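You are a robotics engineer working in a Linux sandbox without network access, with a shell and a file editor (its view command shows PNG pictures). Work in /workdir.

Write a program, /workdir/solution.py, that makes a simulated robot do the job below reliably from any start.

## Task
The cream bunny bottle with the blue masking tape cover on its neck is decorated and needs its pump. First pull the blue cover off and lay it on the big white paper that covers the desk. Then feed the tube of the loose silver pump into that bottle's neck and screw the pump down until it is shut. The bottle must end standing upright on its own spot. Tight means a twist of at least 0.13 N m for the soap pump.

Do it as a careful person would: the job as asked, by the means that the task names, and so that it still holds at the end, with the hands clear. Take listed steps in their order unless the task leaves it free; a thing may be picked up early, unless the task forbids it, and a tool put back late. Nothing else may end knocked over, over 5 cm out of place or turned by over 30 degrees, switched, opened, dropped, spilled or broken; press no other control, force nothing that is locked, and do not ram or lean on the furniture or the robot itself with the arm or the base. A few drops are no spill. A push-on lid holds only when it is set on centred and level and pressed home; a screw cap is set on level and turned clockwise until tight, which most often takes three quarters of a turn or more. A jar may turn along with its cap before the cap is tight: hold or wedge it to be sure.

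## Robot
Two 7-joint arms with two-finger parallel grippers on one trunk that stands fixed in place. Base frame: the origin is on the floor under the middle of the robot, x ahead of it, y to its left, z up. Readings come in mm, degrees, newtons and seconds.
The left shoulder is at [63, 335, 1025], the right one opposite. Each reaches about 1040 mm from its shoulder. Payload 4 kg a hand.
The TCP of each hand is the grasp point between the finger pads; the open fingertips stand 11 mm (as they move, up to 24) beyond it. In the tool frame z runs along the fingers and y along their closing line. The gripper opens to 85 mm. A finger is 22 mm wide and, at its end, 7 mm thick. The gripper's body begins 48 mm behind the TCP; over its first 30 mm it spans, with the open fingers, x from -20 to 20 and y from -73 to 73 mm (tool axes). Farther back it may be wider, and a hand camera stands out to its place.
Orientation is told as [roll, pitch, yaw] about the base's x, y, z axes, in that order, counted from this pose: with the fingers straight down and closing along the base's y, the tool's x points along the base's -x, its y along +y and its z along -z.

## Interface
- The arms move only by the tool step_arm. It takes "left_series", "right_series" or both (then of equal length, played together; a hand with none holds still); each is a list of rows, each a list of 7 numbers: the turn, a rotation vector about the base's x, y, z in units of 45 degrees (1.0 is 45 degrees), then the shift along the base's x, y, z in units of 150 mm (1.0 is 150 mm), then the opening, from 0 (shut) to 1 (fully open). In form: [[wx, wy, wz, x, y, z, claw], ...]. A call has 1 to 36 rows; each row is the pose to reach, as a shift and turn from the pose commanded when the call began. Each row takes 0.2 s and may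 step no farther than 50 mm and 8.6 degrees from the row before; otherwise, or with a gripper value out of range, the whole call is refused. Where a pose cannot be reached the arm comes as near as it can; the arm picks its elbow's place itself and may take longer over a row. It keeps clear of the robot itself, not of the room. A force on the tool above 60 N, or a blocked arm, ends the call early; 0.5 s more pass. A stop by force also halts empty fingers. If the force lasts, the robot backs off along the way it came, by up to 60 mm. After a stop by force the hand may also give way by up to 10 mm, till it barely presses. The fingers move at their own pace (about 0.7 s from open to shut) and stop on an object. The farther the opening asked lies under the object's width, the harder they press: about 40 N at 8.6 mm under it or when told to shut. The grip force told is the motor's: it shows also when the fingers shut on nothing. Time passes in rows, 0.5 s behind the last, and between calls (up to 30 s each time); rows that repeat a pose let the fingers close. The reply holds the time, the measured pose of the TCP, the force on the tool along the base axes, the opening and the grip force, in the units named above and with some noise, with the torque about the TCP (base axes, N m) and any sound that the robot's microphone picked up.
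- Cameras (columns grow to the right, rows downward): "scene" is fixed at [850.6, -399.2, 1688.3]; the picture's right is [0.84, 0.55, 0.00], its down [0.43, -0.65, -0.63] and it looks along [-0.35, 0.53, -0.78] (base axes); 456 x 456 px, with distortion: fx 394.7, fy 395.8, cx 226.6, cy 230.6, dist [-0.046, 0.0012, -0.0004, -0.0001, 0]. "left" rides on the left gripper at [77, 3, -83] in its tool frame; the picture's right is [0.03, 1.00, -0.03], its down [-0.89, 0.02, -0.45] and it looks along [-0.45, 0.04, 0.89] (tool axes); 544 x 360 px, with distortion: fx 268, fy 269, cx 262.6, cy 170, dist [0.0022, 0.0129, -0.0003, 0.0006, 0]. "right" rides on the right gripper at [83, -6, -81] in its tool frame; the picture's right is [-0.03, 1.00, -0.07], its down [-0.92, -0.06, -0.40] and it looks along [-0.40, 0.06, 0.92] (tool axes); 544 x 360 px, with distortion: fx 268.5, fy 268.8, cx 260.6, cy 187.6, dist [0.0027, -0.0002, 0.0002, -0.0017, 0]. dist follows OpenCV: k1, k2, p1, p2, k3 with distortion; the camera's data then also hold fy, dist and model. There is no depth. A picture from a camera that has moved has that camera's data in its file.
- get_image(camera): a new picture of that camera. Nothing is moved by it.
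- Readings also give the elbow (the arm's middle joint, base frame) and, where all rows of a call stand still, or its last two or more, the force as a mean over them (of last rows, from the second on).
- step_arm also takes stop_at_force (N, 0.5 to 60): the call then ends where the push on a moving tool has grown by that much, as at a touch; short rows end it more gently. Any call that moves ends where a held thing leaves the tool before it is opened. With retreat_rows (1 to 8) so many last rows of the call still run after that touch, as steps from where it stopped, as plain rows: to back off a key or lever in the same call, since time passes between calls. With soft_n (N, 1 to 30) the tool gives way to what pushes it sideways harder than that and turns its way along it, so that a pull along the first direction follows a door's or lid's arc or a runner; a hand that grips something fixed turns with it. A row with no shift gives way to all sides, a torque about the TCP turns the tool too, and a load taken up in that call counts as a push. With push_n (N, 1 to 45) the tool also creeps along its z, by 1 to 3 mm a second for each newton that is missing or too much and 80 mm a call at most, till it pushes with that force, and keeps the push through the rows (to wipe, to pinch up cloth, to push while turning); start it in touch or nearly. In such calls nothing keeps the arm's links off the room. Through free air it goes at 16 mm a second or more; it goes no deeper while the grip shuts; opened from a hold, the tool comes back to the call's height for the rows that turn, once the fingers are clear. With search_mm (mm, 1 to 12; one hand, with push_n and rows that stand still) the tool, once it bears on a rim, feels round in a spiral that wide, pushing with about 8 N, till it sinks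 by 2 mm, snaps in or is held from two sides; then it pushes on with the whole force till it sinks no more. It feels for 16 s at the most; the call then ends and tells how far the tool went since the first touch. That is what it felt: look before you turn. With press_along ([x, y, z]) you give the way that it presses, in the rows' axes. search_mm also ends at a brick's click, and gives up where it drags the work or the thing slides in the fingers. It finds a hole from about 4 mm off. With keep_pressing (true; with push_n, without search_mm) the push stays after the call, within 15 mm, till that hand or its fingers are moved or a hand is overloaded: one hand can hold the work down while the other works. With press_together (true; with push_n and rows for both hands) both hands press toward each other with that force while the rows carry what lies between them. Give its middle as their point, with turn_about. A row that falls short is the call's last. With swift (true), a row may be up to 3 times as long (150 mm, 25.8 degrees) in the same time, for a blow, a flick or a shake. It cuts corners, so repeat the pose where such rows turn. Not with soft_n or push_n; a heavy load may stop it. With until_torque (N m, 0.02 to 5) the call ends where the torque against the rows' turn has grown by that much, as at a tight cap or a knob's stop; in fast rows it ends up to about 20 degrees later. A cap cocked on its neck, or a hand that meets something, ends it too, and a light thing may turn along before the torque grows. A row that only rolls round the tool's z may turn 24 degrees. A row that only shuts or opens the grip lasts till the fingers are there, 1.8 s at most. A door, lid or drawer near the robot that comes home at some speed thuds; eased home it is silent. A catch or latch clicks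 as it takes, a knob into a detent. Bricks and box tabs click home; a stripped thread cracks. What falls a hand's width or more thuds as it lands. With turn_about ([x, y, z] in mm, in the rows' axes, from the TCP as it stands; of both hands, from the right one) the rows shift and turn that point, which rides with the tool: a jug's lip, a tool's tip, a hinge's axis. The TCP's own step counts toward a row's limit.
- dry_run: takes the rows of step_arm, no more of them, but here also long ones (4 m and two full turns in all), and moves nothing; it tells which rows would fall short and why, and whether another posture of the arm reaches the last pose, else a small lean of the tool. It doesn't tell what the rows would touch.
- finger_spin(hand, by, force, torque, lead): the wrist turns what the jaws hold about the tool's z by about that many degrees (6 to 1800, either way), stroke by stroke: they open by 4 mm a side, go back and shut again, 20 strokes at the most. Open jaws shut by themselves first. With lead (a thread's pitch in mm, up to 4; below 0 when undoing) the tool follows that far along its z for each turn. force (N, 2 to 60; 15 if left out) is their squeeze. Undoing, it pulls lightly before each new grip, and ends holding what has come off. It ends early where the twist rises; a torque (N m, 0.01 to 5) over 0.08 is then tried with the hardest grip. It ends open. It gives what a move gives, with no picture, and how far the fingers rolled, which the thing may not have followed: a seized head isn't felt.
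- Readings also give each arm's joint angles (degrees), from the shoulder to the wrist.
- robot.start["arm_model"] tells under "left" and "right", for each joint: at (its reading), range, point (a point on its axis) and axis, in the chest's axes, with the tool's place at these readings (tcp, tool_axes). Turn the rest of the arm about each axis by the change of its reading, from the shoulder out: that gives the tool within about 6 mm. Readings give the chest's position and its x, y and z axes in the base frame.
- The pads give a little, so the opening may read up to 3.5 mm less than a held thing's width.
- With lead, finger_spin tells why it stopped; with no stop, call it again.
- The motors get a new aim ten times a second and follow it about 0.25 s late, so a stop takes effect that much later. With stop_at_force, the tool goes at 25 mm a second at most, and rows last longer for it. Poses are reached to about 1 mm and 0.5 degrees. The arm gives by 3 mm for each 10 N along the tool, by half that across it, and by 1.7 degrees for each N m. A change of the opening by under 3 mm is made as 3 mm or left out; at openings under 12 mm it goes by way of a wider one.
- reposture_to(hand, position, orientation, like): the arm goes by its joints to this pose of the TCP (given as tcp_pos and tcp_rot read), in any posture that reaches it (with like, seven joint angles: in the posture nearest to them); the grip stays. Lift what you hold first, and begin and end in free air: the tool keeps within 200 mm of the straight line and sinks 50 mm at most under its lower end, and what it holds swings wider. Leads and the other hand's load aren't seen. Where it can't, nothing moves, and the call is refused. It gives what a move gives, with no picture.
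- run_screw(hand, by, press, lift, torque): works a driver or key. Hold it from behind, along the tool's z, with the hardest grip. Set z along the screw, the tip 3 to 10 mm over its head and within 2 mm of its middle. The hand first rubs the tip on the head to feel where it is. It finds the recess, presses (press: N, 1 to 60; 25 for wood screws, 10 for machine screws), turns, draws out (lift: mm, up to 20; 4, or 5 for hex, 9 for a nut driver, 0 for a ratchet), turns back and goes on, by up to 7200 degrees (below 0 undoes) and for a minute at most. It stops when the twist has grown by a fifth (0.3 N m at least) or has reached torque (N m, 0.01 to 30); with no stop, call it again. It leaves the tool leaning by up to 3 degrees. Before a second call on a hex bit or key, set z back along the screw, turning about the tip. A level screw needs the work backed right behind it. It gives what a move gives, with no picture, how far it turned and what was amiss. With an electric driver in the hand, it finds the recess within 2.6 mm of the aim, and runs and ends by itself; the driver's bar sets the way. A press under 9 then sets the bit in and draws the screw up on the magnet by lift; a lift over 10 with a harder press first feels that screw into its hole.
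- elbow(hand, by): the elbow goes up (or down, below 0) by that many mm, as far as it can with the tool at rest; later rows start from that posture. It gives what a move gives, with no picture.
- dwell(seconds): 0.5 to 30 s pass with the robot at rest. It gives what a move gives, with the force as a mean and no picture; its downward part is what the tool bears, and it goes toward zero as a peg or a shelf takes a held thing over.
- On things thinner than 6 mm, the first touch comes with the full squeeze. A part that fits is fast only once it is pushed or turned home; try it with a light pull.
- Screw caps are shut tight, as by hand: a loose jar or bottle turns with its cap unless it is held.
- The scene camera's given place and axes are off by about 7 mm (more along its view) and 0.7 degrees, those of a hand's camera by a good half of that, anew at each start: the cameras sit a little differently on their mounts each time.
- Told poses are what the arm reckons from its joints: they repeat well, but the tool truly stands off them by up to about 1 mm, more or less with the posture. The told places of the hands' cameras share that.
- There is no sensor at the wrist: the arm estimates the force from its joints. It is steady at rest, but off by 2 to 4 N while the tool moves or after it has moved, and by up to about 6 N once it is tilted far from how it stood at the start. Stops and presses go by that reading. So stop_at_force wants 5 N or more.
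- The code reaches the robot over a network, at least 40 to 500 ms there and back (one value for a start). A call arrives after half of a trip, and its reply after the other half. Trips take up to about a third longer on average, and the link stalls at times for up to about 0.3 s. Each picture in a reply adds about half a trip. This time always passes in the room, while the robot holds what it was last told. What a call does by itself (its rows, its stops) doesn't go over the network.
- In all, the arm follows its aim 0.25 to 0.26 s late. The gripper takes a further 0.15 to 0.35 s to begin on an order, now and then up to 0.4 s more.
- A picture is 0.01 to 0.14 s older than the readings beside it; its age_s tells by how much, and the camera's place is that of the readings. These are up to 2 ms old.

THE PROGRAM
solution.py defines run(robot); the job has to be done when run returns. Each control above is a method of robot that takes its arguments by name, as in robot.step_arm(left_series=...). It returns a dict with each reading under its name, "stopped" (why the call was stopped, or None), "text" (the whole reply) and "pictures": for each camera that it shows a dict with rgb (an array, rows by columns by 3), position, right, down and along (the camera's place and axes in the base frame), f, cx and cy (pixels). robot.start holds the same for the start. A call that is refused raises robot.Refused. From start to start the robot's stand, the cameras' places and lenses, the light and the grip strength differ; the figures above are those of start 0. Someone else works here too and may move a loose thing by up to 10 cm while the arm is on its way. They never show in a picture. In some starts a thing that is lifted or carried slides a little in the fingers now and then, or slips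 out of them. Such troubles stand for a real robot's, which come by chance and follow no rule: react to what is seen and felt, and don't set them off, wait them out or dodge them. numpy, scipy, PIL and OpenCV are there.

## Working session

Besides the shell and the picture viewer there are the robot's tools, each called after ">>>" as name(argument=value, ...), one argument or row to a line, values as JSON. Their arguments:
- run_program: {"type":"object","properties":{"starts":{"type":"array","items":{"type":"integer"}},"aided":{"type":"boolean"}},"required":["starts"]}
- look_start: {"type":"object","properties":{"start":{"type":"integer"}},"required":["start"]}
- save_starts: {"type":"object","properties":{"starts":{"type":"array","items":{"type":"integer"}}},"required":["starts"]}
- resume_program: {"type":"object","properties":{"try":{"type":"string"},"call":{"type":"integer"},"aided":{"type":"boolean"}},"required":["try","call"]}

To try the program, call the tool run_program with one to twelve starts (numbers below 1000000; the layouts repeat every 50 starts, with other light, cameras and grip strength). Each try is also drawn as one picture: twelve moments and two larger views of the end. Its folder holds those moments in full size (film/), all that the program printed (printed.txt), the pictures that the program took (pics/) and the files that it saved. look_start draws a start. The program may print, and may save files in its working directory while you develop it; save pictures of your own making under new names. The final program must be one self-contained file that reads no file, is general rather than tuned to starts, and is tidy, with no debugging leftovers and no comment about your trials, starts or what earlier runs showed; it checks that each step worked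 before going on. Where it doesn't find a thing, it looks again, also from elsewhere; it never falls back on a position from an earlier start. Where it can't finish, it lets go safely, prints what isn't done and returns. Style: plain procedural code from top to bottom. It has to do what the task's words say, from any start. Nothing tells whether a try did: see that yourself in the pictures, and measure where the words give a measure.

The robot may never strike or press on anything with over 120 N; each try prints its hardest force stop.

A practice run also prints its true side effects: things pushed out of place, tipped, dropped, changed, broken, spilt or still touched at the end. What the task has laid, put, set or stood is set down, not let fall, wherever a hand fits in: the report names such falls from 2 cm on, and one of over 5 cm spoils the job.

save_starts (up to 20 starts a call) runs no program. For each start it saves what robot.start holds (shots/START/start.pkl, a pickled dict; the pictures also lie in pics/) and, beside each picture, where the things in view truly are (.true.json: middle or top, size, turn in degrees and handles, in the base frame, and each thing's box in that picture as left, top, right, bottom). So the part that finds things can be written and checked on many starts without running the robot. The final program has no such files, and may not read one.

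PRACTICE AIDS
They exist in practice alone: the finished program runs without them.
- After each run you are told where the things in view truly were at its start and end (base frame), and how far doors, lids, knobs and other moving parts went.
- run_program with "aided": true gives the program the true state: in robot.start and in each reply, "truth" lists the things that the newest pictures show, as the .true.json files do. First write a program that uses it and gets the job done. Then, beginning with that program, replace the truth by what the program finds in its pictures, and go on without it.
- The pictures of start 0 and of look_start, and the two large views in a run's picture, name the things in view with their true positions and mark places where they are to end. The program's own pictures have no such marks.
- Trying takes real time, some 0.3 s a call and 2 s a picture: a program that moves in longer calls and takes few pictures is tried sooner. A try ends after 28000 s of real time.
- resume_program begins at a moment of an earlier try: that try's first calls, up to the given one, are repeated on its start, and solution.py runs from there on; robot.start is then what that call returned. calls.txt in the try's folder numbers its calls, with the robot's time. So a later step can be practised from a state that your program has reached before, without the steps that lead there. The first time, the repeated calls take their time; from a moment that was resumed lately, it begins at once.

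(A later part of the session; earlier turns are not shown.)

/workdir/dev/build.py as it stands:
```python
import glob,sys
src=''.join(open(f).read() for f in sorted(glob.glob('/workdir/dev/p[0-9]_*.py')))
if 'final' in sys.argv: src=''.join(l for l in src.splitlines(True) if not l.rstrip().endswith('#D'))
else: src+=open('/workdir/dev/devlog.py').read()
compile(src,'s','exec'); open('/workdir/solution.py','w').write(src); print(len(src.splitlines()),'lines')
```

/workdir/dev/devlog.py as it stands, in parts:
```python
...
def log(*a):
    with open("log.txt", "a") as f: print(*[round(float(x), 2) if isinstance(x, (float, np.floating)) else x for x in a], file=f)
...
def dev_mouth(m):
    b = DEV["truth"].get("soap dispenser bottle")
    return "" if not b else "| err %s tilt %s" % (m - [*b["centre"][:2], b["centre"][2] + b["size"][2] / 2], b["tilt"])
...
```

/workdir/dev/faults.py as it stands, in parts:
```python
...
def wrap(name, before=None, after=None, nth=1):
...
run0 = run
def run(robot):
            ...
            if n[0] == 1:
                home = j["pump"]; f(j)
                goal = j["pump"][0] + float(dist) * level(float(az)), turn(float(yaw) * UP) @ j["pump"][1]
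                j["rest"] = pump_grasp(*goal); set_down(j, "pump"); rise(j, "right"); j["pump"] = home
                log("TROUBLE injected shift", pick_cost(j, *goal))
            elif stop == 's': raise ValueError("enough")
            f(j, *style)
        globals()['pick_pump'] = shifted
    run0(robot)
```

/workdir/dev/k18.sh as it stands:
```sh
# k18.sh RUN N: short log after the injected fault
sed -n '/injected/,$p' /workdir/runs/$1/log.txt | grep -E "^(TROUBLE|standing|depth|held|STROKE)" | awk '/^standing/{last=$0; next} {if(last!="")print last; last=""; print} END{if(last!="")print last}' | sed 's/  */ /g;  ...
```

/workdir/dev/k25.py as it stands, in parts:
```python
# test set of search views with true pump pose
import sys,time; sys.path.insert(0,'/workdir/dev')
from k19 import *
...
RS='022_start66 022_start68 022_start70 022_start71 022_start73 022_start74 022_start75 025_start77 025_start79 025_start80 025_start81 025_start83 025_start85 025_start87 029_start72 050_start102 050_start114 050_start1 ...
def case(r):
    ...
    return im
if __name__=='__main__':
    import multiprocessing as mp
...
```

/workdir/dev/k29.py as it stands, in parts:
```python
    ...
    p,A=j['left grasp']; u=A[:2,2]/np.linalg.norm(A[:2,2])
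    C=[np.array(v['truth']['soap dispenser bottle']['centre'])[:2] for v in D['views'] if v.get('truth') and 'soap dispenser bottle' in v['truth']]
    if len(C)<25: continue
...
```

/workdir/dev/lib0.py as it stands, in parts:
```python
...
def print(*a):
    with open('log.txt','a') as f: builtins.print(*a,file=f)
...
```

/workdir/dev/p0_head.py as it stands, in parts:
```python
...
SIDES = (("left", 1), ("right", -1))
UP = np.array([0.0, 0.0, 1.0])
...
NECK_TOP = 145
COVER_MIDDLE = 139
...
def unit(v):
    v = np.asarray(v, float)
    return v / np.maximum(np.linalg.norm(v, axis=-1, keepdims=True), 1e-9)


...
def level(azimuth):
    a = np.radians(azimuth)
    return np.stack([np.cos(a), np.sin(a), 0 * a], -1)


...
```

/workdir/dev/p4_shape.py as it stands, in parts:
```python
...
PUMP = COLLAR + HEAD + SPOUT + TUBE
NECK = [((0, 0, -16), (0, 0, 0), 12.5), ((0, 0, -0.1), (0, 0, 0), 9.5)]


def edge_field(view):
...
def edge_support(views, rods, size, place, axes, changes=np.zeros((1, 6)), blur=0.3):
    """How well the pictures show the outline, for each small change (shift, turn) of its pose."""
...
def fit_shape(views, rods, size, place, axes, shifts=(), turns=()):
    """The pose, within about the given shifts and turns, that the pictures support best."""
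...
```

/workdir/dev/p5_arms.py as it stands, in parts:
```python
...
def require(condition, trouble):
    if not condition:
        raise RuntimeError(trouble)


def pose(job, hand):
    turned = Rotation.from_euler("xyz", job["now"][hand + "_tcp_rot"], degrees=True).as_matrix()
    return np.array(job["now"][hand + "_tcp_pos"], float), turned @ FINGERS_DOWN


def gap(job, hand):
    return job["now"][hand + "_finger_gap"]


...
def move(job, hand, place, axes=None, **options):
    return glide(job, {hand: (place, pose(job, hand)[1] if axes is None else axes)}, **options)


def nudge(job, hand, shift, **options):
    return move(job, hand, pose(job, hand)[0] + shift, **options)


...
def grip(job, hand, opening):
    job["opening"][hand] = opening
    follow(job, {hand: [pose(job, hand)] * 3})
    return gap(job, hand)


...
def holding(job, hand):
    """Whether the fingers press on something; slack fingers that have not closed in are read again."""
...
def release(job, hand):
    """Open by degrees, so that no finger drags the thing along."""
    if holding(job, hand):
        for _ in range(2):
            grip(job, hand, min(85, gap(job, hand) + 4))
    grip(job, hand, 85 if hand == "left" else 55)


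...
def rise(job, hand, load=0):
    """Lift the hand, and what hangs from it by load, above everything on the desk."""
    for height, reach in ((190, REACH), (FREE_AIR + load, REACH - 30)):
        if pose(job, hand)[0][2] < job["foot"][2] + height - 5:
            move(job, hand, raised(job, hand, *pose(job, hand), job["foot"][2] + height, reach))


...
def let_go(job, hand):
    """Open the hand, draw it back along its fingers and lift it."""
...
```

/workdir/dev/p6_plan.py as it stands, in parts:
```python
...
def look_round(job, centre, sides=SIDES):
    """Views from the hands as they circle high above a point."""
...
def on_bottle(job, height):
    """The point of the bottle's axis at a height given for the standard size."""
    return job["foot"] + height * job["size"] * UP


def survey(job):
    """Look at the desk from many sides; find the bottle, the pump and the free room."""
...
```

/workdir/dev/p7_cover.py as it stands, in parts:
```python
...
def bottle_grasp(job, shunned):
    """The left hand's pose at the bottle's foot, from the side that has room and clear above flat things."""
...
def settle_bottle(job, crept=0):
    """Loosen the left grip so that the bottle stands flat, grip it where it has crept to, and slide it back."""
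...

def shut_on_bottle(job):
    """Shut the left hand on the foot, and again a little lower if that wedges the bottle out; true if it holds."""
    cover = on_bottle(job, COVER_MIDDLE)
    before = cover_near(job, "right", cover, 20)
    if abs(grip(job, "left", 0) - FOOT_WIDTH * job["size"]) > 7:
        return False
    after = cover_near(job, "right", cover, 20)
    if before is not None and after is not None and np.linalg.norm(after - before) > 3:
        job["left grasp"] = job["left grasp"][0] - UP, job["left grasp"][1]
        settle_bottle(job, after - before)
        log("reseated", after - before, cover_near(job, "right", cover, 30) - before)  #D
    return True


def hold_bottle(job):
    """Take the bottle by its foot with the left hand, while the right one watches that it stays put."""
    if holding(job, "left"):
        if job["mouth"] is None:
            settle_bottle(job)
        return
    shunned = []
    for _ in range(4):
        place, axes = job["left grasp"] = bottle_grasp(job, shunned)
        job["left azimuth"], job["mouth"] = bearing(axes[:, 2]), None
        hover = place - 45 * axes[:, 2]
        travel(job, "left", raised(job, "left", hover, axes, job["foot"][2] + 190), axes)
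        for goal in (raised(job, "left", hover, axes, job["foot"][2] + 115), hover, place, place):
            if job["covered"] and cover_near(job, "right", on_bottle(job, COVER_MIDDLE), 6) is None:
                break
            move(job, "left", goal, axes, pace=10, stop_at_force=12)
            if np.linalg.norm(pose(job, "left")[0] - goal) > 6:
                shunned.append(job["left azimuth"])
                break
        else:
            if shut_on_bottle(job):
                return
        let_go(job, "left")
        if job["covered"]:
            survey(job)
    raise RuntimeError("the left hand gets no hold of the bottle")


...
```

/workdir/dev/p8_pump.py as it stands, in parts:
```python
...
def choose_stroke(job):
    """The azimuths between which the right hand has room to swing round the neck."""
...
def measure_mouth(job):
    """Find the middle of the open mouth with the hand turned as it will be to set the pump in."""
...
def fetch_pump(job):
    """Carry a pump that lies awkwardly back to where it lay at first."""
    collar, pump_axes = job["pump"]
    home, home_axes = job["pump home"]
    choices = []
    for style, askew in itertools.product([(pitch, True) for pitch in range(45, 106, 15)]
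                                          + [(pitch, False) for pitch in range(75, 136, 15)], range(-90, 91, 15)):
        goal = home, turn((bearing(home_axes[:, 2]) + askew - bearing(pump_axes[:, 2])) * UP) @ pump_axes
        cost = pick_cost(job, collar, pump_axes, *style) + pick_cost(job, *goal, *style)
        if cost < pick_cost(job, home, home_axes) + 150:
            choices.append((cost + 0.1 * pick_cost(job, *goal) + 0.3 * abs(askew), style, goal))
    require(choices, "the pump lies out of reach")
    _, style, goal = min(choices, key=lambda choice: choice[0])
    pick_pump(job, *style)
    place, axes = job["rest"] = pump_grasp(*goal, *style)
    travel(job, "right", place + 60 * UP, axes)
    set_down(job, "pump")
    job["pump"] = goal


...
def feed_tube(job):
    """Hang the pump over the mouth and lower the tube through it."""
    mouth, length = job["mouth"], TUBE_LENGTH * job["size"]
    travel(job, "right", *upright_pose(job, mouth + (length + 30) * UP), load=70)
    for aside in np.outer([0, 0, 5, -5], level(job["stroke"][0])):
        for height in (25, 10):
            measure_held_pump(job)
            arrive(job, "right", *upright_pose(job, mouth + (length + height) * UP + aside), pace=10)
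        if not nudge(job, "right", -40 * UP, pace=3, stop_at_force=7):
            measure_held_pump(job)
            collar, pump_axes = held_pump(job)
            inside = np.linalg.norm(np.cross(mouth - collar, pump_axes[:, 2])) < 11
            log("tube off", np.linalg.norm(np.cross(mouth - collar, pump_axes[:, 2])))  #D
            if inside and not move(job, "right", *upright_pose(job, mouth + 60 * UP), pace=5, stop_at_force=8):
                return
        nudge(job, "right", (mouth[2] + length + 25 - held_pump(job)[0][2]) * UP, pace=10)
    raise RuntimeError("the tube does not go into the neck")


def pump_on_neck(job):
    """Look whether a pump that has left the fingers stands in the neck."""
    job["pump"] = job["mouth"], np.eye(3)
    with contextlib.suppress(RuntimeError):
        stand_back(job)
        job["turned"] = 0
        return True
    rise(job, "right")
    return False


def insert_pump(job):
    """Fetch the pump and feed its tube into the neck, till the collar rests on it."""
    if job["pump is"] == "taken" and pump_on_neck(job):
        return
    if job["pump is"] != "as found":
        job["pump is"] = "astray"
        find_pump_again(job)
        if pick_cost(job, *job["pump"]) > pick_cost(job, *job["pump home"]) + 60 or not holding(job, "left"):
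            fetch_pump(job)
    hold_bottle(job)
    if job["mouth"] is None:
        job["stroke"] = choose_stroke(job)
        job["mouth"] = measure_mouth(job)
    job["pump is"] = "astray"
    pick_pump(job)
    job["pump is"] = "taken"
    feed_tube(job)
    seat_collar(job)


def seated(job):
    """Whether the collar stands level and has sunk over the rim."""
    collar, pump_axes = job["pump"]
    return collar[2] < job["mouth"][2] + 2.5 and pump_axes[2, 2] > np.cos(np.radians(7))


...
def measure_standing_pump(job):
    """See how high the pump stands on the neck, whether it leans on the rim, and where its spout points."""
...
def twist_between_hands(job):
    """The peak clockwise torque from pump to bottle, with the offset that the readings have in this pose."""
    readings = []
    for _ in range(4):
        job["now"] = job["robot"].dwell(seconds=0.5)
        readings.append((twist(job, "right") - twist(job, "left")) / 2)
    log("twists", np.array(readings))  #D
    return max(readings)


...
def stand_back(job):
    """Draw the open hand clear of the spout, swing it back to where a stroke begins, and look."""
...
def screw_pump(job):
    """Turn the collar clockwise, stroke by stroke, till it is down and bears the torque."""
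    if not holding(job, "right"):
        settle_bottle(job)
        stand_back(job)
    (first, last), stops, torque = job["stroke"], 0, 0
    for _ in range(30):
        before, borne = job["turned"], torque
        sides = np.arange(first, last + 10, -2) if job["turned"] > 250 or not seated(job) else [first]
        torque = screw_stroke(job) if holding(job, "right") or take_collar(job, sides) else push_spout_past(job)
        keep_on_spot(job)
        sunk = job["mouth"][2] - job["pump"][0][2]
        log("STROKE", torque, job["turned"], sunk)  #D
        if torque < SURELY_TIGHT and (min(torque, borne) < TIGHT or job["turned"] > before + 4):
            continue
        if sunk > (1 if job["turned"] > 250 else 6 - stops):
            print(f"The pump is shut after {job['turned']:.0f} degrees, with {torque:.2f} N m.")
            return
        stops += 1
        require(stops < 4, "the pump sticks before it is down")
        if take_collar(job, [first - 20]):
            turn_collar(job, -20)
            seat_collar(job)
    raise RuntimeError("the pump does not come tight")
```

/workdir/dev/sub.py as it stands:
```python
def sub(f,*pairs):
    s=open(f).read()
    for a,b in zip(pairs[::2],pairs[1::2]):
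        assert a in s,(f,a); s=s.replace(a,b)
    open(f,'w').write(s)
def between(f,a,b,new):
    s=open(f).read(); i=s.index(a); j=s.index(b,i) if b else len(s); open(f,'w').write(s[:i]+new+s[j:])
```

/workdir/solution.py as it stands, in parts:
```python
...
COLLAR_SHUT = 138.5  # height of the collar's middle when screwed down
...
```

```bash
cd /workdir && cat > dev/k30.py <<'EOF'
import sys,time,re; sys.path.insert(0,'/workdir/dev')
from k25 import *
BODIES=eval(sys.argv[1])
def ev(r):
    j,V,t,a=case(r); V=[v for v in V if v['camera']=='right']; o=[]
    b=[v['truth']['soap dispenser bottle'] for v in V if 'soap dispenser bottle' in v['truth']][-1]; c=np.r_[b['centre'][:2],j['foot'][2]+145*j['size']]
    for B in BODIES:
        g=c+[-15,45,0]; sh=np.zeros((61*61,6)); sh[:,:2]=np.mgrid[-90:91:3,-90:91:3].reshape(2,-1).T
        m=S.edge_support(V,B,j['size'],g,np.eye(3),sh,1.5); k=m.argmax(); far=np.linalg.norm(sh[:,:3]+g-c,axis=1)>15
        p,_,s=S.fit_shape(V,B,j['size'],g+sh[k,:3],np.eye(3),3*np.eye(3)[:2]); k=np.argmax(m*far)
        q,_,s2=S.fit_shape(V,B,j['size'],g+sh[k,:3],np.eye(3),1*np.eye(3)[:2])
        o.append('%4.1f %.2f/%.2f %.2f/%.2f'%(np.linalg.norm(p-c),m[~far].max(),m[far].max(),s,s2))
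    print(r[1:4]+r[9:],*o,sep=' | ',flush=True)
if __name__=='__main__':
    import multiprocessing as mp
    with mp.Pool(2) as p: O=p.map(ev,RS[::2],1)
EOF
export OMP_NUM_THREADS=1 OPENBLAS_NUM_THREADS=1; time python3 dev/k30.py "[S.NECK,[((0,0,-95),(0,0,-41),39),((0,0,-41),(0,0,-33),41.5),((0,0,-145),(0,0,-95),31.2)],S.NECK+[((0,0,-95),(0,0,-41),39),((0,0,-41),(0,0,-33),41.5)]]"
```

```text
22_66 |  0.6 0.39/0.19 0.43/0.20 |  0.6 0.46/0.25 0.48/0.27 |  0.2 0.48/0.19 0.50/0.19
22_70 |  0.8 0.38/0.21 0.41/0.23 |  1.8 0.47/0.21 0.50/0.29 |  1.2 0.47/0.16 0.50/0.16
22_75 |  1.5 0.36/0.22 0.41/0.24 |  1.5 0.49/0.25 0.52/0.28 |  1.2 0.49/0.19 0.52/0.19
22_73 |  0.7 0.36/0.24 0.37/0.25 |  2.5 0.49/0.25 0.51/0.27 |  1.5 0.48/0.19 0.50/0.19
25_79 |  0.5 0.38/0.18 0.39/0.19 |  2.0 0.46/0.24 0.48/0.29 |  1.0 0.46/0.17 0.48/0.18
25_81 |  2.0 0.40/0.17 0.43/0.17 |  0.3 0.46/0.23 0.47/0.28 |  1.2 0.47/0.17 0.50/0.18
29_72 |  2.2 0.34/0.24 0.37/0.24 |  0.8 0.50/0.26 0.52/0.28 |  1.5 0.47/0.20 0.50/0.21
25_85 |  1.3 0.41/0.15 0.48/0.15 |  1.8 0.46/0.23 0.49/0.27 |  1.5 0.48/0.16 0.52/0.16
50_114 |  0.7 0.36/0.21 0.37/0.22 |  2.1 0.50/0.24 0.52/0.31 |  1.3 0.50/0.18 0.52/0.19
50_164 |  1.2 0.29/0.22 0.31/0.23 |  1.1 0.46/0.25 0.47/0.27 |  0.9 0.44/0.20 0.46/0.20
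50_175 |  1.6 0.33/0.25 0.36/0.26 |  1.4 0.47/0.26 0.49/0.27 |  1.0 0.47/0.20 0.48/0.20
real	0m39.843s
user	1m6.289s
sys	0m4.488s
```

```bash
cd /workdir && mkdir -p dev/bak052 && cp dev/p[0-9]_*.py dev/bak052/ && python3 - <<'EOF'
import sys; sys.path.insert(0,'dev')
from sub import *
sub('dev/p4_shape.py','''NECK = [((0, 0, -16), (0, 0, 0), 12.5), ((0, 0, -0.1), (0, 0, 0), 9.5)]
''','''NECK = [((0, 0, -16), (0, 0, 0), 12.5), ((0, 0, -0.1), (0, 0, 0), 9.5)]
BOTTLE = NECK + [((0, 0, -95), (0, 0, -41), 39), ((0, 0, -41), (0, 0, -33), 41.5)]
''')
sub('dev/p7_cover.py','''def shut_on_bottle(job):
    """Shut the left hand on the foot, and again a little lower if that wedges the bottle out; true if it holds."""
''','''def undo_creep(job, place):
    """Grip the bottle anew if this place on its axis shows that it has crept; gives the way it was slid back."""
    require(holding(job, "left"), "the bottle has left the hand")
    crept = (place - job["foot"]) * [1, 1, 0]
    if np.linalg.norm(crept) < 7 and crept @ level(job["left azimuth"]) < 4:
        return np.zeros(3)
    log("CREPT", crept, dev_mouth(on_bottle(job, NECK_TOP)))  #D
    settle_bottle(job, min(np.linalg.norm(crept), 10) * unit(crept))
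    return -crept


def bottle_offset(job):
    """Look round, and give the way from the uncovered bottle's spot to where it stands."""
    views = look_round(job, on_bottle(job, COVER_MIDDLE), SIDES[1:])
    shifts = np.array([(x, y, 0, 0, 0, 0) for x, y in itertools.product(np.arange(-110, 111, 2.0), repeat=2)])
    support = edge_support(views, BOTTLE, job["size"], on_bottle(job, NECK_TOP), np.eye(3), shifts, 1.0)
    log("OFFSET", shifts[support.argmax(), :3], support.max(), dev_mouth(on_bottle(job, NECK_TOP)))  #D
    require(support.max() > 0.3, "the bottle is not to be seen standing near its spot")
    return shifts[support.argmax(), :3]


def shut_on_bottle(job):
    """Shut the left hand on the foot, and again a little lower if that wedges the bottle out; true if it holds."""
''',
'''    """Take the bottle by its foot with the left hand, while the right one watches that it stays put."""''',
'''    """Take the bottle by its foot with the left hand, while the right one watches, and hold it on its spot."""''',
'''    for _ in range(4):
        place, axes = job["left grasp"] = bottle_grasp(job, shunned)
''','''    for _ in range(4):
        let_go(job, "left")
        place, axes = job["left grasp"] = bottle_grasp(job, shunned)
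        if not job["covered"]:
            place = place + bottle_offset(job)
''',
'''            if shut_on_bottle(job):
                return
        let_go(job, "left")
        if job["covered"]:
            survey(job)
''','''            if shut_on_bottle(job):
                move(job, "left", *job["left grasp"], pace=3, stop_at_force=15)
                return
        if job["covered"]:
            let_go(job, "left")
            survey(job)
''')
sub('dev/p8_pump.py','''    hold_bottle(job)
    if job["mouth"] is None:
        job["stroke"] = choose_stroke(job)
        job["mouth"] = measure_mouth(job)
''','''    hold_bottle(job)
    if job["mouth"] is None:
        job["stroke"] = choose_stroke(job)
        mouth = measure_mouth(job)
        job["mouth"] = measure_mouth(job) if undo_creep(job, mouth).any() else mouth
''',
'''    collar, pump_axes = job["pump"]
    crept = (collar - job["foot"]) * [1, 1, 0]
    if seated(job) and np.linalg.norm(crept) > 7:
        settle_bottle(job, min(np.linalg.norm(crept), 10) * unit(crept))
        job["pump"] = collar - crept, pump_axes
        measure_standing_pump(job)
''','''    collar, pump_axes = job["pump"]
    slid = undo_creep(job, collar if seated(job) else job["foot"])
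    if slid.any():
        job["pump"], job["mouth"] = (collar + slid, pump_axes), on_bottle(job, NECK_TOP)
        measure_standing_pump(job)
''',
'''    if not holding(job, "right"):
        settle_bottle(job)
        stand_back(job)
    (first''','''    if not holding(job, "left"):
        let_go(job, "right")
        hold_bottle(job)
        job["mouth"], job["stroke"] = on_bottle(job, NECK_TOP), choose_stroke(job)
        job["pump"] = np.r_[job["foot"][:2], job["pump"][0][2]], job["pump"][1]
        stand_back(job)
    elif not holding(job, "right"):
        settle_bottle(job)
        stand_back(job)
    (first''')
s=open('dev/faults.py').read()
s=s.replace("    run0(robot)\n",'''    def eject(j):
        p, A = pose(j, "left"); nudge(j, "left", 38 * level(j["left azimuth"] + 15), pace=3); release(j, "left")
        move(j, "left", p - 12 * level(j["left azimuth"]), A, pace=3); grip(j, "left", 0); log("TROUBLE injected eject")
    if k == 'ejectscrew': wrap('keep_on_spot', before=lambda j: (nudge(j, "right", 40 * UP - 30 * level(j["stroke"][0])), eject(j)), nth=3)
    if k == 'ejectlate': wrap('keep_on_spot', before=lambda j: (nudge(j, "right", 40 * UP - 30 * level(j["stroke"][0])), eject(j)), nth=6)
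    if k == 'ejectmouth': wrap('measure_mouth', before=lambda j: (rise(j, "right"), eject(j)))
    if k == 'ejectfeed': wrap('feed_tube', before=eject)
    def out(j):
        p, A = pose(j, "left"); u = 5.5 * level(j["left azimuth"]); nudge(j, "left", u, pace=2); grip(j, "left", gap(j, "left") + 4); grip(j, "left", gap(j, "left") + 4)
        move(j, "left", p, A, pace=2); grip(j, "left", 0); log("TROUBLE injected creep")
    if k == 'outmouth': wrap('measure_mouth', before=out)
    if k == 'outscrew': wrap('keep_on_spot', before=lambda j: (out(j), measure_standing_pump(j)), nth=2)
    run0(robot)
''')
open('dev/faults.py','w').write(s)
EOF
sed -n '/^def cover_near/,/^def bottle_grasp/p' dev/p7_cover.py; sed -n '/^def choose_spot/,/^def ease_off/p' dev/p7_cover.py; sed -n '/^def check_cover/,$p' dev/p7_cover.py; sed -n '/^def follow/,/^def grip/p' dev/p5_arms.py
```

```text
def cover_near(job, camera, expected, within):
    """The cover's middle if a new picture shows it about where it is expected, else None."""
    seen = cover_at_height(look(job, camera), expected)
    log("cover seen", camera, None if seen is None else seen - expected)  #D
    return seen if seen is not None and np.linalg.norm(seen - expected) < within else None


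def bottle_grasp(job, shunned):
def choose_spot(job, pitch):
    """Cost, place and hand azimuth for setting the cover on bare paper, away from the bottle and the pump."""
    desk, (collar, pump_axes) = job["desk"], job["pump"]
    places, room = desk["places"][::3, ::3].reshape(-1, 3), desk["room"][::3, ::3].ravel()
    pump = collar + np.outer(np.linspace(-125, 45, 12) * job["size"], pump_axes[:, 2])
    to_pump = np.linalg.norm(places[:, None] - pump, axis=2).min(1)
    to_bottle = np.linalg.norm(places - job["foot"], axis=1)
    costs = (2 * np.maximum(0, 45 - room) + 2 * np.maximum(0, 65 - to_pump) + 0.1 * to_bottle
             + 2 * np.maximum(0, 50 - desk["paper"][::3, ::3].ravel()))
    usable = (room > 12) & (to_bottle > 90) & ((places - job["foot"]) @ level(job["left azimuth"]) > 0)
    choices = []
    for spot, cost in zip(places[usable] + 10 * job["size"] * UP, costs[usable]):
        for azimuth in range(-15, 61, 15):
            poses = [cover_grasp(job, spot + k * UP, azimuth, pitch) for k in (0, 60)]
            choices.append((cost + crowding(job, "right", poses, True) + 0.1 * abs(azimuth - 25), spot, azimuth))
    require(choices, "the paper has no free spot for the cover")
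    return min(choices, key=lambda choice: choice[0])


def ease_off(job):
def check_cover(job):
    """See that the cover still lies on the paper, and lay it there again if not."""
    rise(job, "right")
    swing_over(job, "right", job["cover"] - 200 * level(45), attitude(45, 45), job["foot"][2] + FREE_AIR)
    seen = cover_near(job, "right", job["cover"], 120)
    if seen is None or not on_paper(job, seen):
        move_cover(job)


def follow(job, paths, **options):
    """Lead hands through lists of poses; gives the reason if they were stopped."""
    origins = {hand: pose(job, hand) for hand in paths}
    for first in range(0, max(map(len, paths.values())), 36):
        series = {}
        for hand, path in paths.items():
            place, axes = origins[hand]
            series[hand + "_series"] = [
                np.r_[Rotation.from_matrix(a @ axes.T).as_rotvec(degrees=True) / 45, (p - place) / 150,
                      job["opening"][hand] / 85].tolist() for p, a in path[first:first + 36]]
            origins[hand] = path[:first + 36][-1]
        job["now"] = job["robot"].step_arm(**series, **options)
        dev_step(job, paths)  #D
        if job["now"]["stopped"]:
            return job["now"]["stopped"]
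    return None


def glide(job, goals, pace=40, **options):
    """Move hands straight to their poses, by at most pace a row."""
    legs, rows = {}, 1
    for hand, (place, axes) in goals.items():
        here, held = pose(job, hand)
        shift, swing = place - here, Rotation.from_matrix(axes @ held.T).as_rotvec(degrees=True)
        legs[hand] = here, held, shift, swing
        rows = max(rows, int(np.ceil(max(np.linalg.norm(shift), 5.5 * np.linalg.norm(swing)) / pace)))
    shares = np.arange(1, rows + 1) / rows
    return follow(job, {hand: [(here + k * shift, turn(k * swing) @ held) for k in shares]
                        for hand, (here, held, shift, swing) in legs.items()}, **options)


def move(job, hand, place, axes=None, **options):
    return glide(job, {hand: (place, pose(job, hand)[1] if axes is None else axes)}, **options)


def nudge(job, hand, shift, **options):
    return move(job, hand, pose(job, hand)[0] + shift, **options)


def arrive(job, hand, place, axes=None, within=2, **options):
    """Move through free air, and insist on getting there."""
    for _ in range(2):
        stopped = move(job, hand, place, axes, **options)
        if np.linalg.norm(pose(job, hand)[0] - place) < within:
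            return
        require(not stopped, f"the {hand} hand was {stopped}")
    require(np.linalg.norm(pose(job, hand)[0] - place) < within + 3, f"the {hand} hand cannot reach its place")


def grip(job, hand, opening):
```

```bash
cd /workdir && grep -c "undo_creep" dev/p7_cover.py dev/p8_pump.py && python3 - <<'EOF'
import sys; sys.path.insert(0,'dev')
from sub import *
sub('dev/p7_cover.py','''    shunned = []
    for _ in range(4):
        let_go(job, "left")
''','''    let_go(job, "left")
    shunned = []
    for _ in range(4):
''','''                move(job, "left", *job["left grasp"], pace=3, stop_at_force=15)
                return
        if job["covered"]:
            let_go(job, "left")
''','''                if not job["covered"]:
                    move(job, "left", *job["left grasp"], pace=3, stop_at_force=15)
                    settle_bottle(job, (pose(job, "left")[0] - job["left grasp"][0]) * [1, 1, 0])
                return
        let_go(job, "left")
        if job["covered"]:
''')
sub('dev/p8_pump.py','''    if not holding(job, "left"):
        let_go(job, "right")
        hold_bottle(job)
        job["mouth"], job["stroke"] = on_bottle(job, NECK_TOP), choose_stroke(job)
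        job["pump"] = np.r_[job["foot"][:2], job["pump"][0][2]], job["pump"][1]
        stand_back(job)
    elif not holding(job, "right"):
''','''    regain_bottle(job)
    if not holding(job, "right"):
''','''def pump_on_neck(job):
    """Look whether a pump that has left the fingers stands in the neck."""
''','''def regain_bottle(job):
    """If the bottle has left the left hand, take it again and slide it back onto its spot."""
    if not holding(job, "left") or job["mouth"] is None:
        let_go(job, "right")
        hold_bottle(job)
        job["mouth"], job["stroke"] = on_bottle(job, NECK_TOP), choose_stroke(job)
        job["pump"] = on_bottle(job, (NECK_TOP + COLLAR_SHUT) / 2), job["pump"][1]


def pump_on_neck(job):
    """Look whether a pump that has left the fingers stands in the neck."""
    regain_bottle(job)
''','''    rise(job, "right")
    return False
''','''    rise(job, "right")
    job["mouth"] = None
    return False
''','''        if not nudge(job, "right", -40 * UP, pace=3, stop_at_force=7):
''','''        require(holding(job, "left"), "the bottle has left the hand")
        if not nudge(job, "right", -40 * UP, pace=3, stop_at_force=7):
''')
EOF
python3 dev/build.py; cat dev/faults.py >> solution.py && echo "FAULTS=['ejectscrew1','ejectlate','ejectmouth','ejectfeed','outmouth','outscrew','ejectscrew2','none']" >> solution.py && rm -rf /tmp/fault_*; python3 -c "import solution"
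```

```text
dev/p7_cover.py:1
dev/p8_pump.py:2
1583 lines
```

>>> run_program(
  starts=[127,164,103,94,107,99,75,102],
  aided=true,
)

```text
start 127: the program ran to its end; ended at 683 s after 335 calls; force stops 0; side effects: none; picture: runs/053_start127/film.png
truly, at the start (base frame, mm): soap dispenser bottle middle [805.0, 12.0, 886.0], turned -96.0 degrees; wood stain jar lid middle [605.0, 42.0, 938.0], turned -25.0 degrees; wood stain jar middle [605.0, 42.0, 874.0], turned -25.0 degrees; soap pump plunger middle [611.0, -174.0, 822.0], slid to -0.0 (shut 0.0, open 13.0); soap pump middle [708.0, -185.0, 822.0], turned -96.0 degrees; masking tape cover middle [805.0, 12.0, 959.0], turned -96.0 degrees
truly, at the end (base frame, mm): soap dispenser bottle middle [802.0, 12.0, 886.0], turned -102.0 degrees; wood stain jar lid middle [605.0, 42.0, 938.0], turned -25.0 degrees; soap pump plunger middle [811.0, 9.0, 998.0], slid to -0.0 (shut 0.0, open 13.0); wood stain jar middle [605.0, 42.0, 874.0], turned -25.0 degrees; soap pump middle [802.0, 12.0, 901.0], turned 75.0 degrees
truly, parts that move: soap pump plunger slides from 0 (shut) to 13 (open) mm: -0 at the start, -0 to -0 on the way, -0 at the end
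FAULT ejectfeed
Trying again, as the bottle has left the hand
The pump is shut after 363 degrees, with 0.81 N m.
Done.

start 164: the program ran to its end; ended at 587 s after 312 calls; force stops 0; side effects: none; picture: runs/053_start164/film.png
truly, at the start (base frame, mm): soap dispenser bottle middle [797.0, 47.0, 781.0], turned -89.0 degrees; kitchen roll middle [609.0, 65.0, 818.0], turned -89.0 degrees; funnel middle [534.0, -346.0, 766.0], turned 19.0 degrees; soap pump plunger middle [649.0, -133.0, 725.0], slid to -0.0 (shut 0.0, open 11.0); masking tape cover middle [797.0, 47.0, 845.0], turned -89.0 degrees; soap pump middle [734.0, -129.0, 725.0], turned -87.0 degrees; flat paintbrush middle [743.0, 166.0, 715.0], turned 7.0 degrees
truly, at the end (base frame, mm): soap dispenser bottle middle [797.0, 46.0, 781.0], turned -88.0 degrees; kitchen roll middle [609.0, 65.0, 818.0], turned -89.0 degrees; soap pump plunger middle [805.0, 44.0, 879.0], slid to -0.0 (shut 0.0, open 11.0); soap pump middle [797.0, 46.0, 794.0], turned 78.0 degrees; funnel middle [534.0, -346.0, 766.0], turned 19.0 degrees
truly, parts that move: soap pump plunger slides from 0 (shut) to 11 (open) mm: -0 at the start, -0 to -0 on the way, -0 at the end
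FAULT outscrew
The pump is shut after 365 degrees, with 1.11 N m.
Done.

start 103: the program ran to its end; ended at 552 s after 287 calls; force stops 0; side effects: none; picture: runs/053_start103/film.png
truly, at the start (base frame, mm): soap dispenser bottle middle [789.0, 38.0, 816.0], turned -90.0 degrees; soap pump plunger middle [629.0, -151.0, 757.0], slid to -0.0 (shut 0.0, open 12.0); soap pump middle [718.0, -152.0, 757.0], turned -90.0 degrees
truly, at the end (base frame, mm): soap dispenser bottle middle [789.0, 39.0, 816.0], turned -88.0 degrees; soap pump plunger middle [798.0, 37.0, 919.0], slid to -0.0 (shut 0.0, open 12.0); soap pump middle [789.0, 39.0, 830.0], turned 81.0 degrees
truly, parts that move: soap pump plunger slides from 0 (shut) to 12 (open) mm: -0 at the start, -0 to -0 on the way, -0 at the end
FAULT ejectscrew
Trying again, as the bottle has left the hand
The pump is shut after 358 degrees, with 0.84 N m.
Done.

start 94: the program ran to its end; ended at 586 s after 305 calls; force stops 0; side effects: none; picture: runs/053_start94/film.png
truly, at the start (base frame, mm): soap dispenser bottle middle [845.0, 51.0, 773.0], turned -90.0 degrees; soap pump plunger middle [695.0, -125.0, 718.0], slid to -0.0 (shut 0.0, open 11.0); soap pump middle [779.0, -123.0, 718.0], turned -88.0 degrees; frog money bank middle [644.0, 95.0, 757.0], turned -104.0 degrees
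truly, at the end (base frame, mm): soap dispenser bottle middle [843.0, 51.0, 773.0], turned -92.0 degrees; soap pump plunger middle [851.0, 48.0, 870.0], slid to -0.0 (shut 0.0, open 11.0); frog money bank middle [644.0, 95.0, 757.0], turned -104.0 degrees; soap pump middle [843.0, 51.0, 786.0], turned 66.0 degrees
truly, parts that move: soap pump plunger slides from 0 (shut) to 11 (open) mm: -0 at the start, -0 to -0 on the way, -0 at the end; butterfly box lid turns from 0 (shut) to 100 (open) degrees: -0 at the start, -0 to -0 on the way, -0 at the end
FAULT ejectmouth
Trying again, as the open mouth is not to be made out
The pump is shut after 363 degrees, with 1.13 N m.
Done.

start 107: the program ran to its end; ended at 507 s after 268 calls; force stops 0; side effects: none; picture: runs/053_start107/film.png
truly, at the start (base frame, mm): soap dispenser bottle middle [790.0, 139.0, 808.0], turned -88.0 degrees; soap pump plunger middle [637.0, -55.0, 749.0], slid to -0.0 (shut 0.0, open 12.0); soap pump middle [726.0, -53.0, 749.0], turned -88.0 degrees
truly, at the end (base frame, mm): soap dispenser bottle middle [790.0, 140.0, 808.0], turned -89.0 degrees; soap pump plunger middle [799.0, 138.0, 911.0], slid to -0.0 (shut 0.0, open 12.0); soap pump middle [790.0, 140.0, 822.0], turned 78.0 degrees
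truly, parts that move: soap pump plunger slides from 0 (shut) to 12 (open) mm: -0 at the start, -0 to -0 on the way, -0 at the end; ink pad lid turns from 0 (shut) to 180 (open) degrees: 180 at the start, 180 to 180 on the way, 180 at the end
FAULT outmouth
The pump is shut after 362 degrees, with 0.90 N m.
Done.

start 99: the program ran to its end; ended at 579 s after 252 calls; force stops 0; side effects: none; picture: runs/053_start99/film.png
truly, at the start (base frame, mm): soap dispenser bottle middle [769.0, 45.0, 771.0], turned -93.0 degrees; frog money bank middle [612.0, 216.0, 752.0], turned 151.0 degrees; masking tape cover middle [769.0, 45.0, 836.0], turned -93.0 degrees; soap pump plunger middle [606.0, -127.0, 715.0], slid to -0.0 (shut 0.0, open 11.0); soap pump middle [692.0, -132.0, 715.0], turned -92.0 degrees; flat paintbrush middle [772.0, 241.0, 705.0], turned -33.0 degrees; funnel middle [768.0, -324.0, 759.0], turned 27.0 degrees
truly, at the end (base frame, mm): soap dispenser bottle middle [765.0, 41.0, 771.0], turned -98.0 degrees; soap pump plunger middle [774.0, 39.0, 870.0], slid to -0.0 (shut 0.0, open 11.0); frog money bank middle [612.0, 216.0, 752.0], turned 151.0 degrees; soap pump middle [765.0, 41.0, 785.0], turned 75.0 degrees
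truly, parts that move: soap pump plunger slides from 0 (shut) to 11 (open) mm: -0 at the start, -0 to -0 on the way, -0 at the end; ink pad lid turns from 0 (shut) to 180 (open) degrees: 180 at the start, 180 to 180 on the way, 180 at the end
FAULT none
The pump is shut after 362 degrees, with 0.67 N m.
Done.

start 75: the program ran to its end; ended at 595 s after 309 calls; force stops 0; side effects: none; picture: runs/053_start75/film.png
truly, at the start (base frame, mm): soap dispenser bottle middle [839.0, 37.0, 800.0], turned -93.0 degrees; wood stain jar lid middle [668.0, 41.0, 833.0], turned 161.0 degrees; wood stain jar middle [668.0, 41.0, 782.0], turned 161.0 degrees; soap pump plunger middle [672.0, -140.0, 742.0], slid to -0.0 (shut 0.0, open 11.0)
truly, at the end (base frame, mm): soap dispenser bottle middle [836.0, 34.0, 800.0], turned -97.0 degrees; wood stain jar lid middle [668.0, 41.0, 833.0], turned 161.0 degrees; soap pump plunger middle [845.0, 33.0, 900.0], slid to -0.0 (shut 0.0, open 11.0); wood stain jar middle [668.0, 41.0, 782.0], turned 161.0 degrees; soap pump middle [836.0, 34.0, 813.0], turned 78.0 degrees
truly, parts that move: soap pump plunger slides from 0 (shut) to 11 (open) mm: -0 at the start, -0 to -0 on the way, -0 at the end; ink pad lid turns from 0 (shut) to 180 (open) degrees: 180 at the start, 180 to 180 on the way, 180 at the end
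FAULT ejectlate
Trying again, as the bottle has left the hand
The pump is shut after 363 degrees, with 1.34 N m.
Done.

start 102: the program ran to its end; ended at 709 s after 332 calls; force stops 0; side effects: none; picture: runs/053_start102/film.png
truly, at the start (base frame, mm): soap dispenser bottle middle [742.0, 181.0, 798.0], turned -84.0 degrees; soap pump plunger middle [603.0, -19.0, 740.0], slid to -0.0 (shut 0.0, open 11.0); soap pump middle [691.0, -10.0, 740.0], turned -84.0 degrees; masking tape cover middle [742.0, 181.0, 864.0], turned -84.0 degrees; flat paintbrush middle [702.0, 389.0, 729.0], turned -57.0 degrees; wooden stir stick middle [803.0, -218.0, 727.0], turned -10.0 degrees; scalloped paper plate middle [653.0, 664.0, 770.0], turned -60.0 degrees
truly, at the end (base frame, mm): soap dispenser bottle middle [740.0, 179.0, 798.0], turned -84.0 degrees; soap pump plunger middle [742.0, 171.0, 899.0], slid to -0.0 (shut 0.0, open 11.0); soap pump middle [740.0, 179.0, 811.0], turned 11.0 degrees
truly, parts that move: soap pump plunger slides from 0 (shut) to 11 (open) mm: -0 at the start, -0 to -0 on the way, -0 at the end
FAULT ejectscrew
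Trying again, as the bottle has left the hand
The pump is shut after 416 degrees, with 1.01 N m.
Done.
```

```bash
cd /workdir; for d in runs/053_*; do echo "== $d $(grep -c STROKE $d/log.txt)"; grep -E "^(CREPT|OFFSET|reseated)" $d/log.txt | sed 's/  */ /g; s/\(\.[0-9][0-9]\)[0-9]*/\1/g' | cut -c1-110; done; echo; grep -E "^(STROKE|depth)" runs/052_start75/log.txt | sed 's/  */ /g; s/\(\.[0-9]\)[0-9]*/\1/g; s/ pl .*btilt/ bt/' | cut -c1-120 | head -12; echo; grep -E "^(STROKE|TROUBLE)" runs/053_start102/log.txt | sed 's/  */ /g; s/\(\.[0-9]\)[0-9]*/\1/g' | cut -c1-60 | tr '\n' ';'; grep -E "^(lost pump|search)" runs/052_start163/log.txt | sed 's/  */ /g; s/\(\.[0-9][0-9]\)[0-9]*/\1/g' | cut -c1-160 | head -8
```

```text
== runs/053_start102 6
OFFSET [ 18. -34. 0.] 0.38 | err [-16.52 35.63 -1.56] tilt 0
== runs/053_start103 5
OFFSET [ 18. -32. 0.] 0.37 | err [-17.12 34.98 -0.28] tilt 0
CREPT [ 1.22 -4.65 0. ] | err [-1.12 3.98 -0.28] tilt 0
== runs/053_start107 7
CREPT [ 2.54 -6.59 0. ] | err [-1.67 6.02 -0. ] tilt 0
== runs/053_start127 6
OFFSET [ 14. -36. 0.] 0.36 | err [-14.92 35.98 0.04] tilt 0
CREPT [ 1.41 -8.7 0. ] | err [-0.92 8.98 0.04] tilt 0
CREPT [ 1.86 -3.75 0. ] | err [-0.92 2.98 -0.96] tilt 1
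== runs/053_start164 14
CREPT [ 3.84 -3.6 0. ] | err [-1.2 5.08 0.59] tilt 0
CREPT [ 1.96 -3.87 0. ] | err [-0.2 3.08 0.59] tilt 0
== runs/053_start75 8
OFFSET [ 24. -32. 0.] 0.37 | err [-22.62 31.55 0.12] tilt 0
== runs/053_start94 6
OFFSET [ 24. -30. 0.] 0.4 | err [-23.46 29.1 0.69] tilt 0
== runs/053_start99 7

depth [ 0.2 0.3 10.2]
depth [0.8 0.8 9.9] | err [ 0.0 -1.3 4.6] axis err [-1.9 -3.6 0.1] yaw 79.0 tilt 4 h 149.8 bt 0 byaw -94.0
depth [ 0.1 -0.3 7.5]
depth [5.4 0.9 0.2] | err [ 0.5 -1.2 2.9] axis err [-0.2 1.1 -0.0] yaw 80.0 tilt 1 h 142.8 bt 1 byaw -93.0
STROKE 0 199.3 4.0
STROKE 0 243.8 3.0
STROKE 0 323.2 3.5
STROKE 0 370.1 4.2
STROKE 0 413.0 4.8
STROKE 0 458.7 4.6
STROKE 0.2 504.3 5.5
STROKE 0.5 512.4 5.1

TROUBLE fault ejectscrew;STROKE 0 56.9 2.0;STROKE 0 154.6 3.5;TROUBLE injected eject;TROUBLE the bottle has left the hand;STROKE 0 265.2 4.6;STROKE 0 318.9 5.4;STROKE 0 374.0 6.3;STROKE 1.0 415.7 6.1;lost pump [0.07 0.06 0.11 0.1 0.04 0.04 0.08 0.13 0.08 0.07] | err [-283.98 -53.51 -1.29] axis err [-40.59 77.03 -7.94] yaw 68.0 tilt 90 h 16.6 pl -0.0 btilt 0 
lost pump [0.08 0.08 0.05 0.03 0.06 0.05 0.06 0.05 0.04 0.05] | err [-216.86 -470.56 -1.29] axis err [-28.56 72.86 -7.94] yaw 68.0 tilt 90 h 16.6 pl -0.0 btilt 
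lost pump [0.12 0.14 0.08 0.08 0.09 0.1 0.06 0.07 0.04 0.04] | err [-202.22 -496.43 -1.29] axis err [-13.85 -19.37 -7.94] yaw 68.0 tilt 90 h 16.6 pl -0.0 btilt 
search pump None
lost pump [0.04 0.03 0.04 0.05 0.11 0.11 0.04 0.04 0.05 0.05] | err [-198.92 -487.6 -1.29] axis err [-18.27 -23.17 -7.94] yaw 68.0 tilt 90 h 16.6 pl -0.0 btilt 
search pump None
lost pump [0.08 0.08 0.16 0.1 0.05 0.05 0.06 0.06 0.05 0.07] | err [-228.12 -499.07 -1.29] axis err [-110.02 15.8 1.15] yaw 68.0 tilt 90 h 16.6 pl -0.0 btilt 0 
lost pump [0.06 0.08 0.06 0.05 0.06 0.06 0.04 0.03 0.05 0.05] | err [-216.68 -470.31 -1.29] axis err [-28.88 73.01 -7.94] yaw 68.0 tilt 90 h 16.6 pl -0.0 btilt 
```

```bash
cd /workdir && sed -n '/^depth/,$p' runs/052_start75/log.txt | grep -E "^(STROKE|standing|turned|TROUBLE)" | sed 's/  */ /g; s/\(\.[0-9][0-9]\)[0-9]*/\1/g; s/ pl .*btilt/ bt/' | cut -c1-150 | head -12;  grep -E "^(pump seen|held )" runs/052_start75/log.txt | sed 's/  */ /g; s/\(\.[0-9][0-9]\)[0-9]*/\1/g; s/ pl .*btilt/ bt/' | cut -c1-170 | sed -n '4,9p'
```

```text
turned 15.5 -0.01 0.3 [6.5, 0.3, 0.6] 55.6
turned 30.69 0.3 0.48 [6.2, -1.1, -0.1] 55.3
turned 45.97 0.26 0.33 [6.5, -0.3, 0.7] 55.8
standing [ 2.82 -1.34 -4.08] [ 0.46 -0.1 ] 0.58 153.34 | err [ 1.53 1.57 -1.37] axis err [-0.11 1.05 0.01] yaw 34.0 tilt 1 h 142.8 bt 1 byaw -93.0
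STROKE 0 199.31 4.08
turned 214.24 -0.06 0.42 [2.7, 1.9, 0.3] 33.2
turned 229.23 0.25 0.13 [1.1, 0.2, 1.9] 33.2
turned 244.13 0.36 0.18 [0.8, 1.1, 1.1] 32.9
standing [ 2.15 -2.82 -3. ] [0.46 0.22] 0.53 -0.28 | err [0.85 0.09 0.71] axis err [-0.12 1.37 0.01] yaw -11.0 tilt 1 h 141.8 bt 1 byaw -93.0
STROKE 0 243.85 3.0
standing [ 1.74 -2.1 -3.59] [0.47 0.05] 0.62 7.74 | err [0.44 0.29 1.11] axis err [-0.1 0.62 0. ] yaw -90.0 tilt 1 h 140.8 bt 1 byaw -93.0
STROKE 0 323.25 3.59
pump seen [ 1.23 -3.41 0. ] 0.04 0.01 | err [-94.36 28.94 0.83] axis err [ -1.24 -13.49 1.15] yaw -102.0 tilt 90 h 16.1 bt 1 byaw -94.0
pump seen [ 0.73 -0.62 0. ] 0.27 0.36 | err [-1.76 0.94 0.83] axis err [0.11 0.45 1.15] yaw -102.0 tilt 90 h 16.1 bt 1 byaw -94.0
pump seen [-0.02 0.38 0. ] 0.26 0.37 | err [-1.78 1.31 0.83] axis err [0.12 0.49 1.15] yaw -102.0 tilt 90 h 16.1 bt 1 byaw -94.0
pump seen [-0.21 0.36 0. ] 0.22 0.33 | err [-1.98 1.67 0.83] axis err [0.1 0.43 1.15] yaw -102.0 tilt 90 h 16.1 bt 1 byaw -94.0
held before | err [-0.39 -0.21 2.47] axis err [-0.16 -1.45 0.01] yaw 80.0 tilt 1 h 294.9 bt 1 byaw -94.0
held [-2.67 0. 13.48] [-2.76 1.14 13.32] [0.44 0.45 0.46] | err [ 0.59 -0.82 2.43] axis err [ 0.16 -0.68 0.01] yaw 80.0 tilt 1 h 294.9 bt 1 byaw -94.0
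```

```bash
cd /workdir && sed -i 's/require(support.max() > 0.3, "the bottle is not/require(support.max() > 0.27, "the bottle is not/' dev/p7_cover.py && python3 dev/build.py final && cp solution.py dev/final_054.py && mkdir -p dev/bak054 && cp dev/p[0-9]_*.py dev/bak054/ && grep -n -E "#D|#T|dev_|log\(|open\(|pickle|truth|FITS" solution.py; awk 'length>120' solution.py; python3 - <<'EOF'
import re,ast,builtins,symtable
s=open('/workdir/solution.py').read()
for n in re.findall(r'^def (\w+)',s,re.M)+re.findall(r'^([A-Z_]+) =',s,re.M):
    if len(re.findall(r'\b%s\b'%n,s))<2: print('unused',n)
ns={}; exec(s,ns)
def walk(t):
    for y in t.get_symbols():
        if y.is_global() and y.is_referenced() and y.get_name() not in ns and not hasattr(builtins,y.get_name()): print('undefined',y.get_name())
    for c in t.get_children(): walk(c)
walk(symtable.symtable(s,'s','exec'))
EOF
```

```text
1493 lines
219:    logs = np.log(cv2.GaussianBlur(view["rgb"].astype(np.float32), (0, 0), blur) + 20)
unused run
undefined side
undefined x
undefined y
undefined z
undefined radius
```

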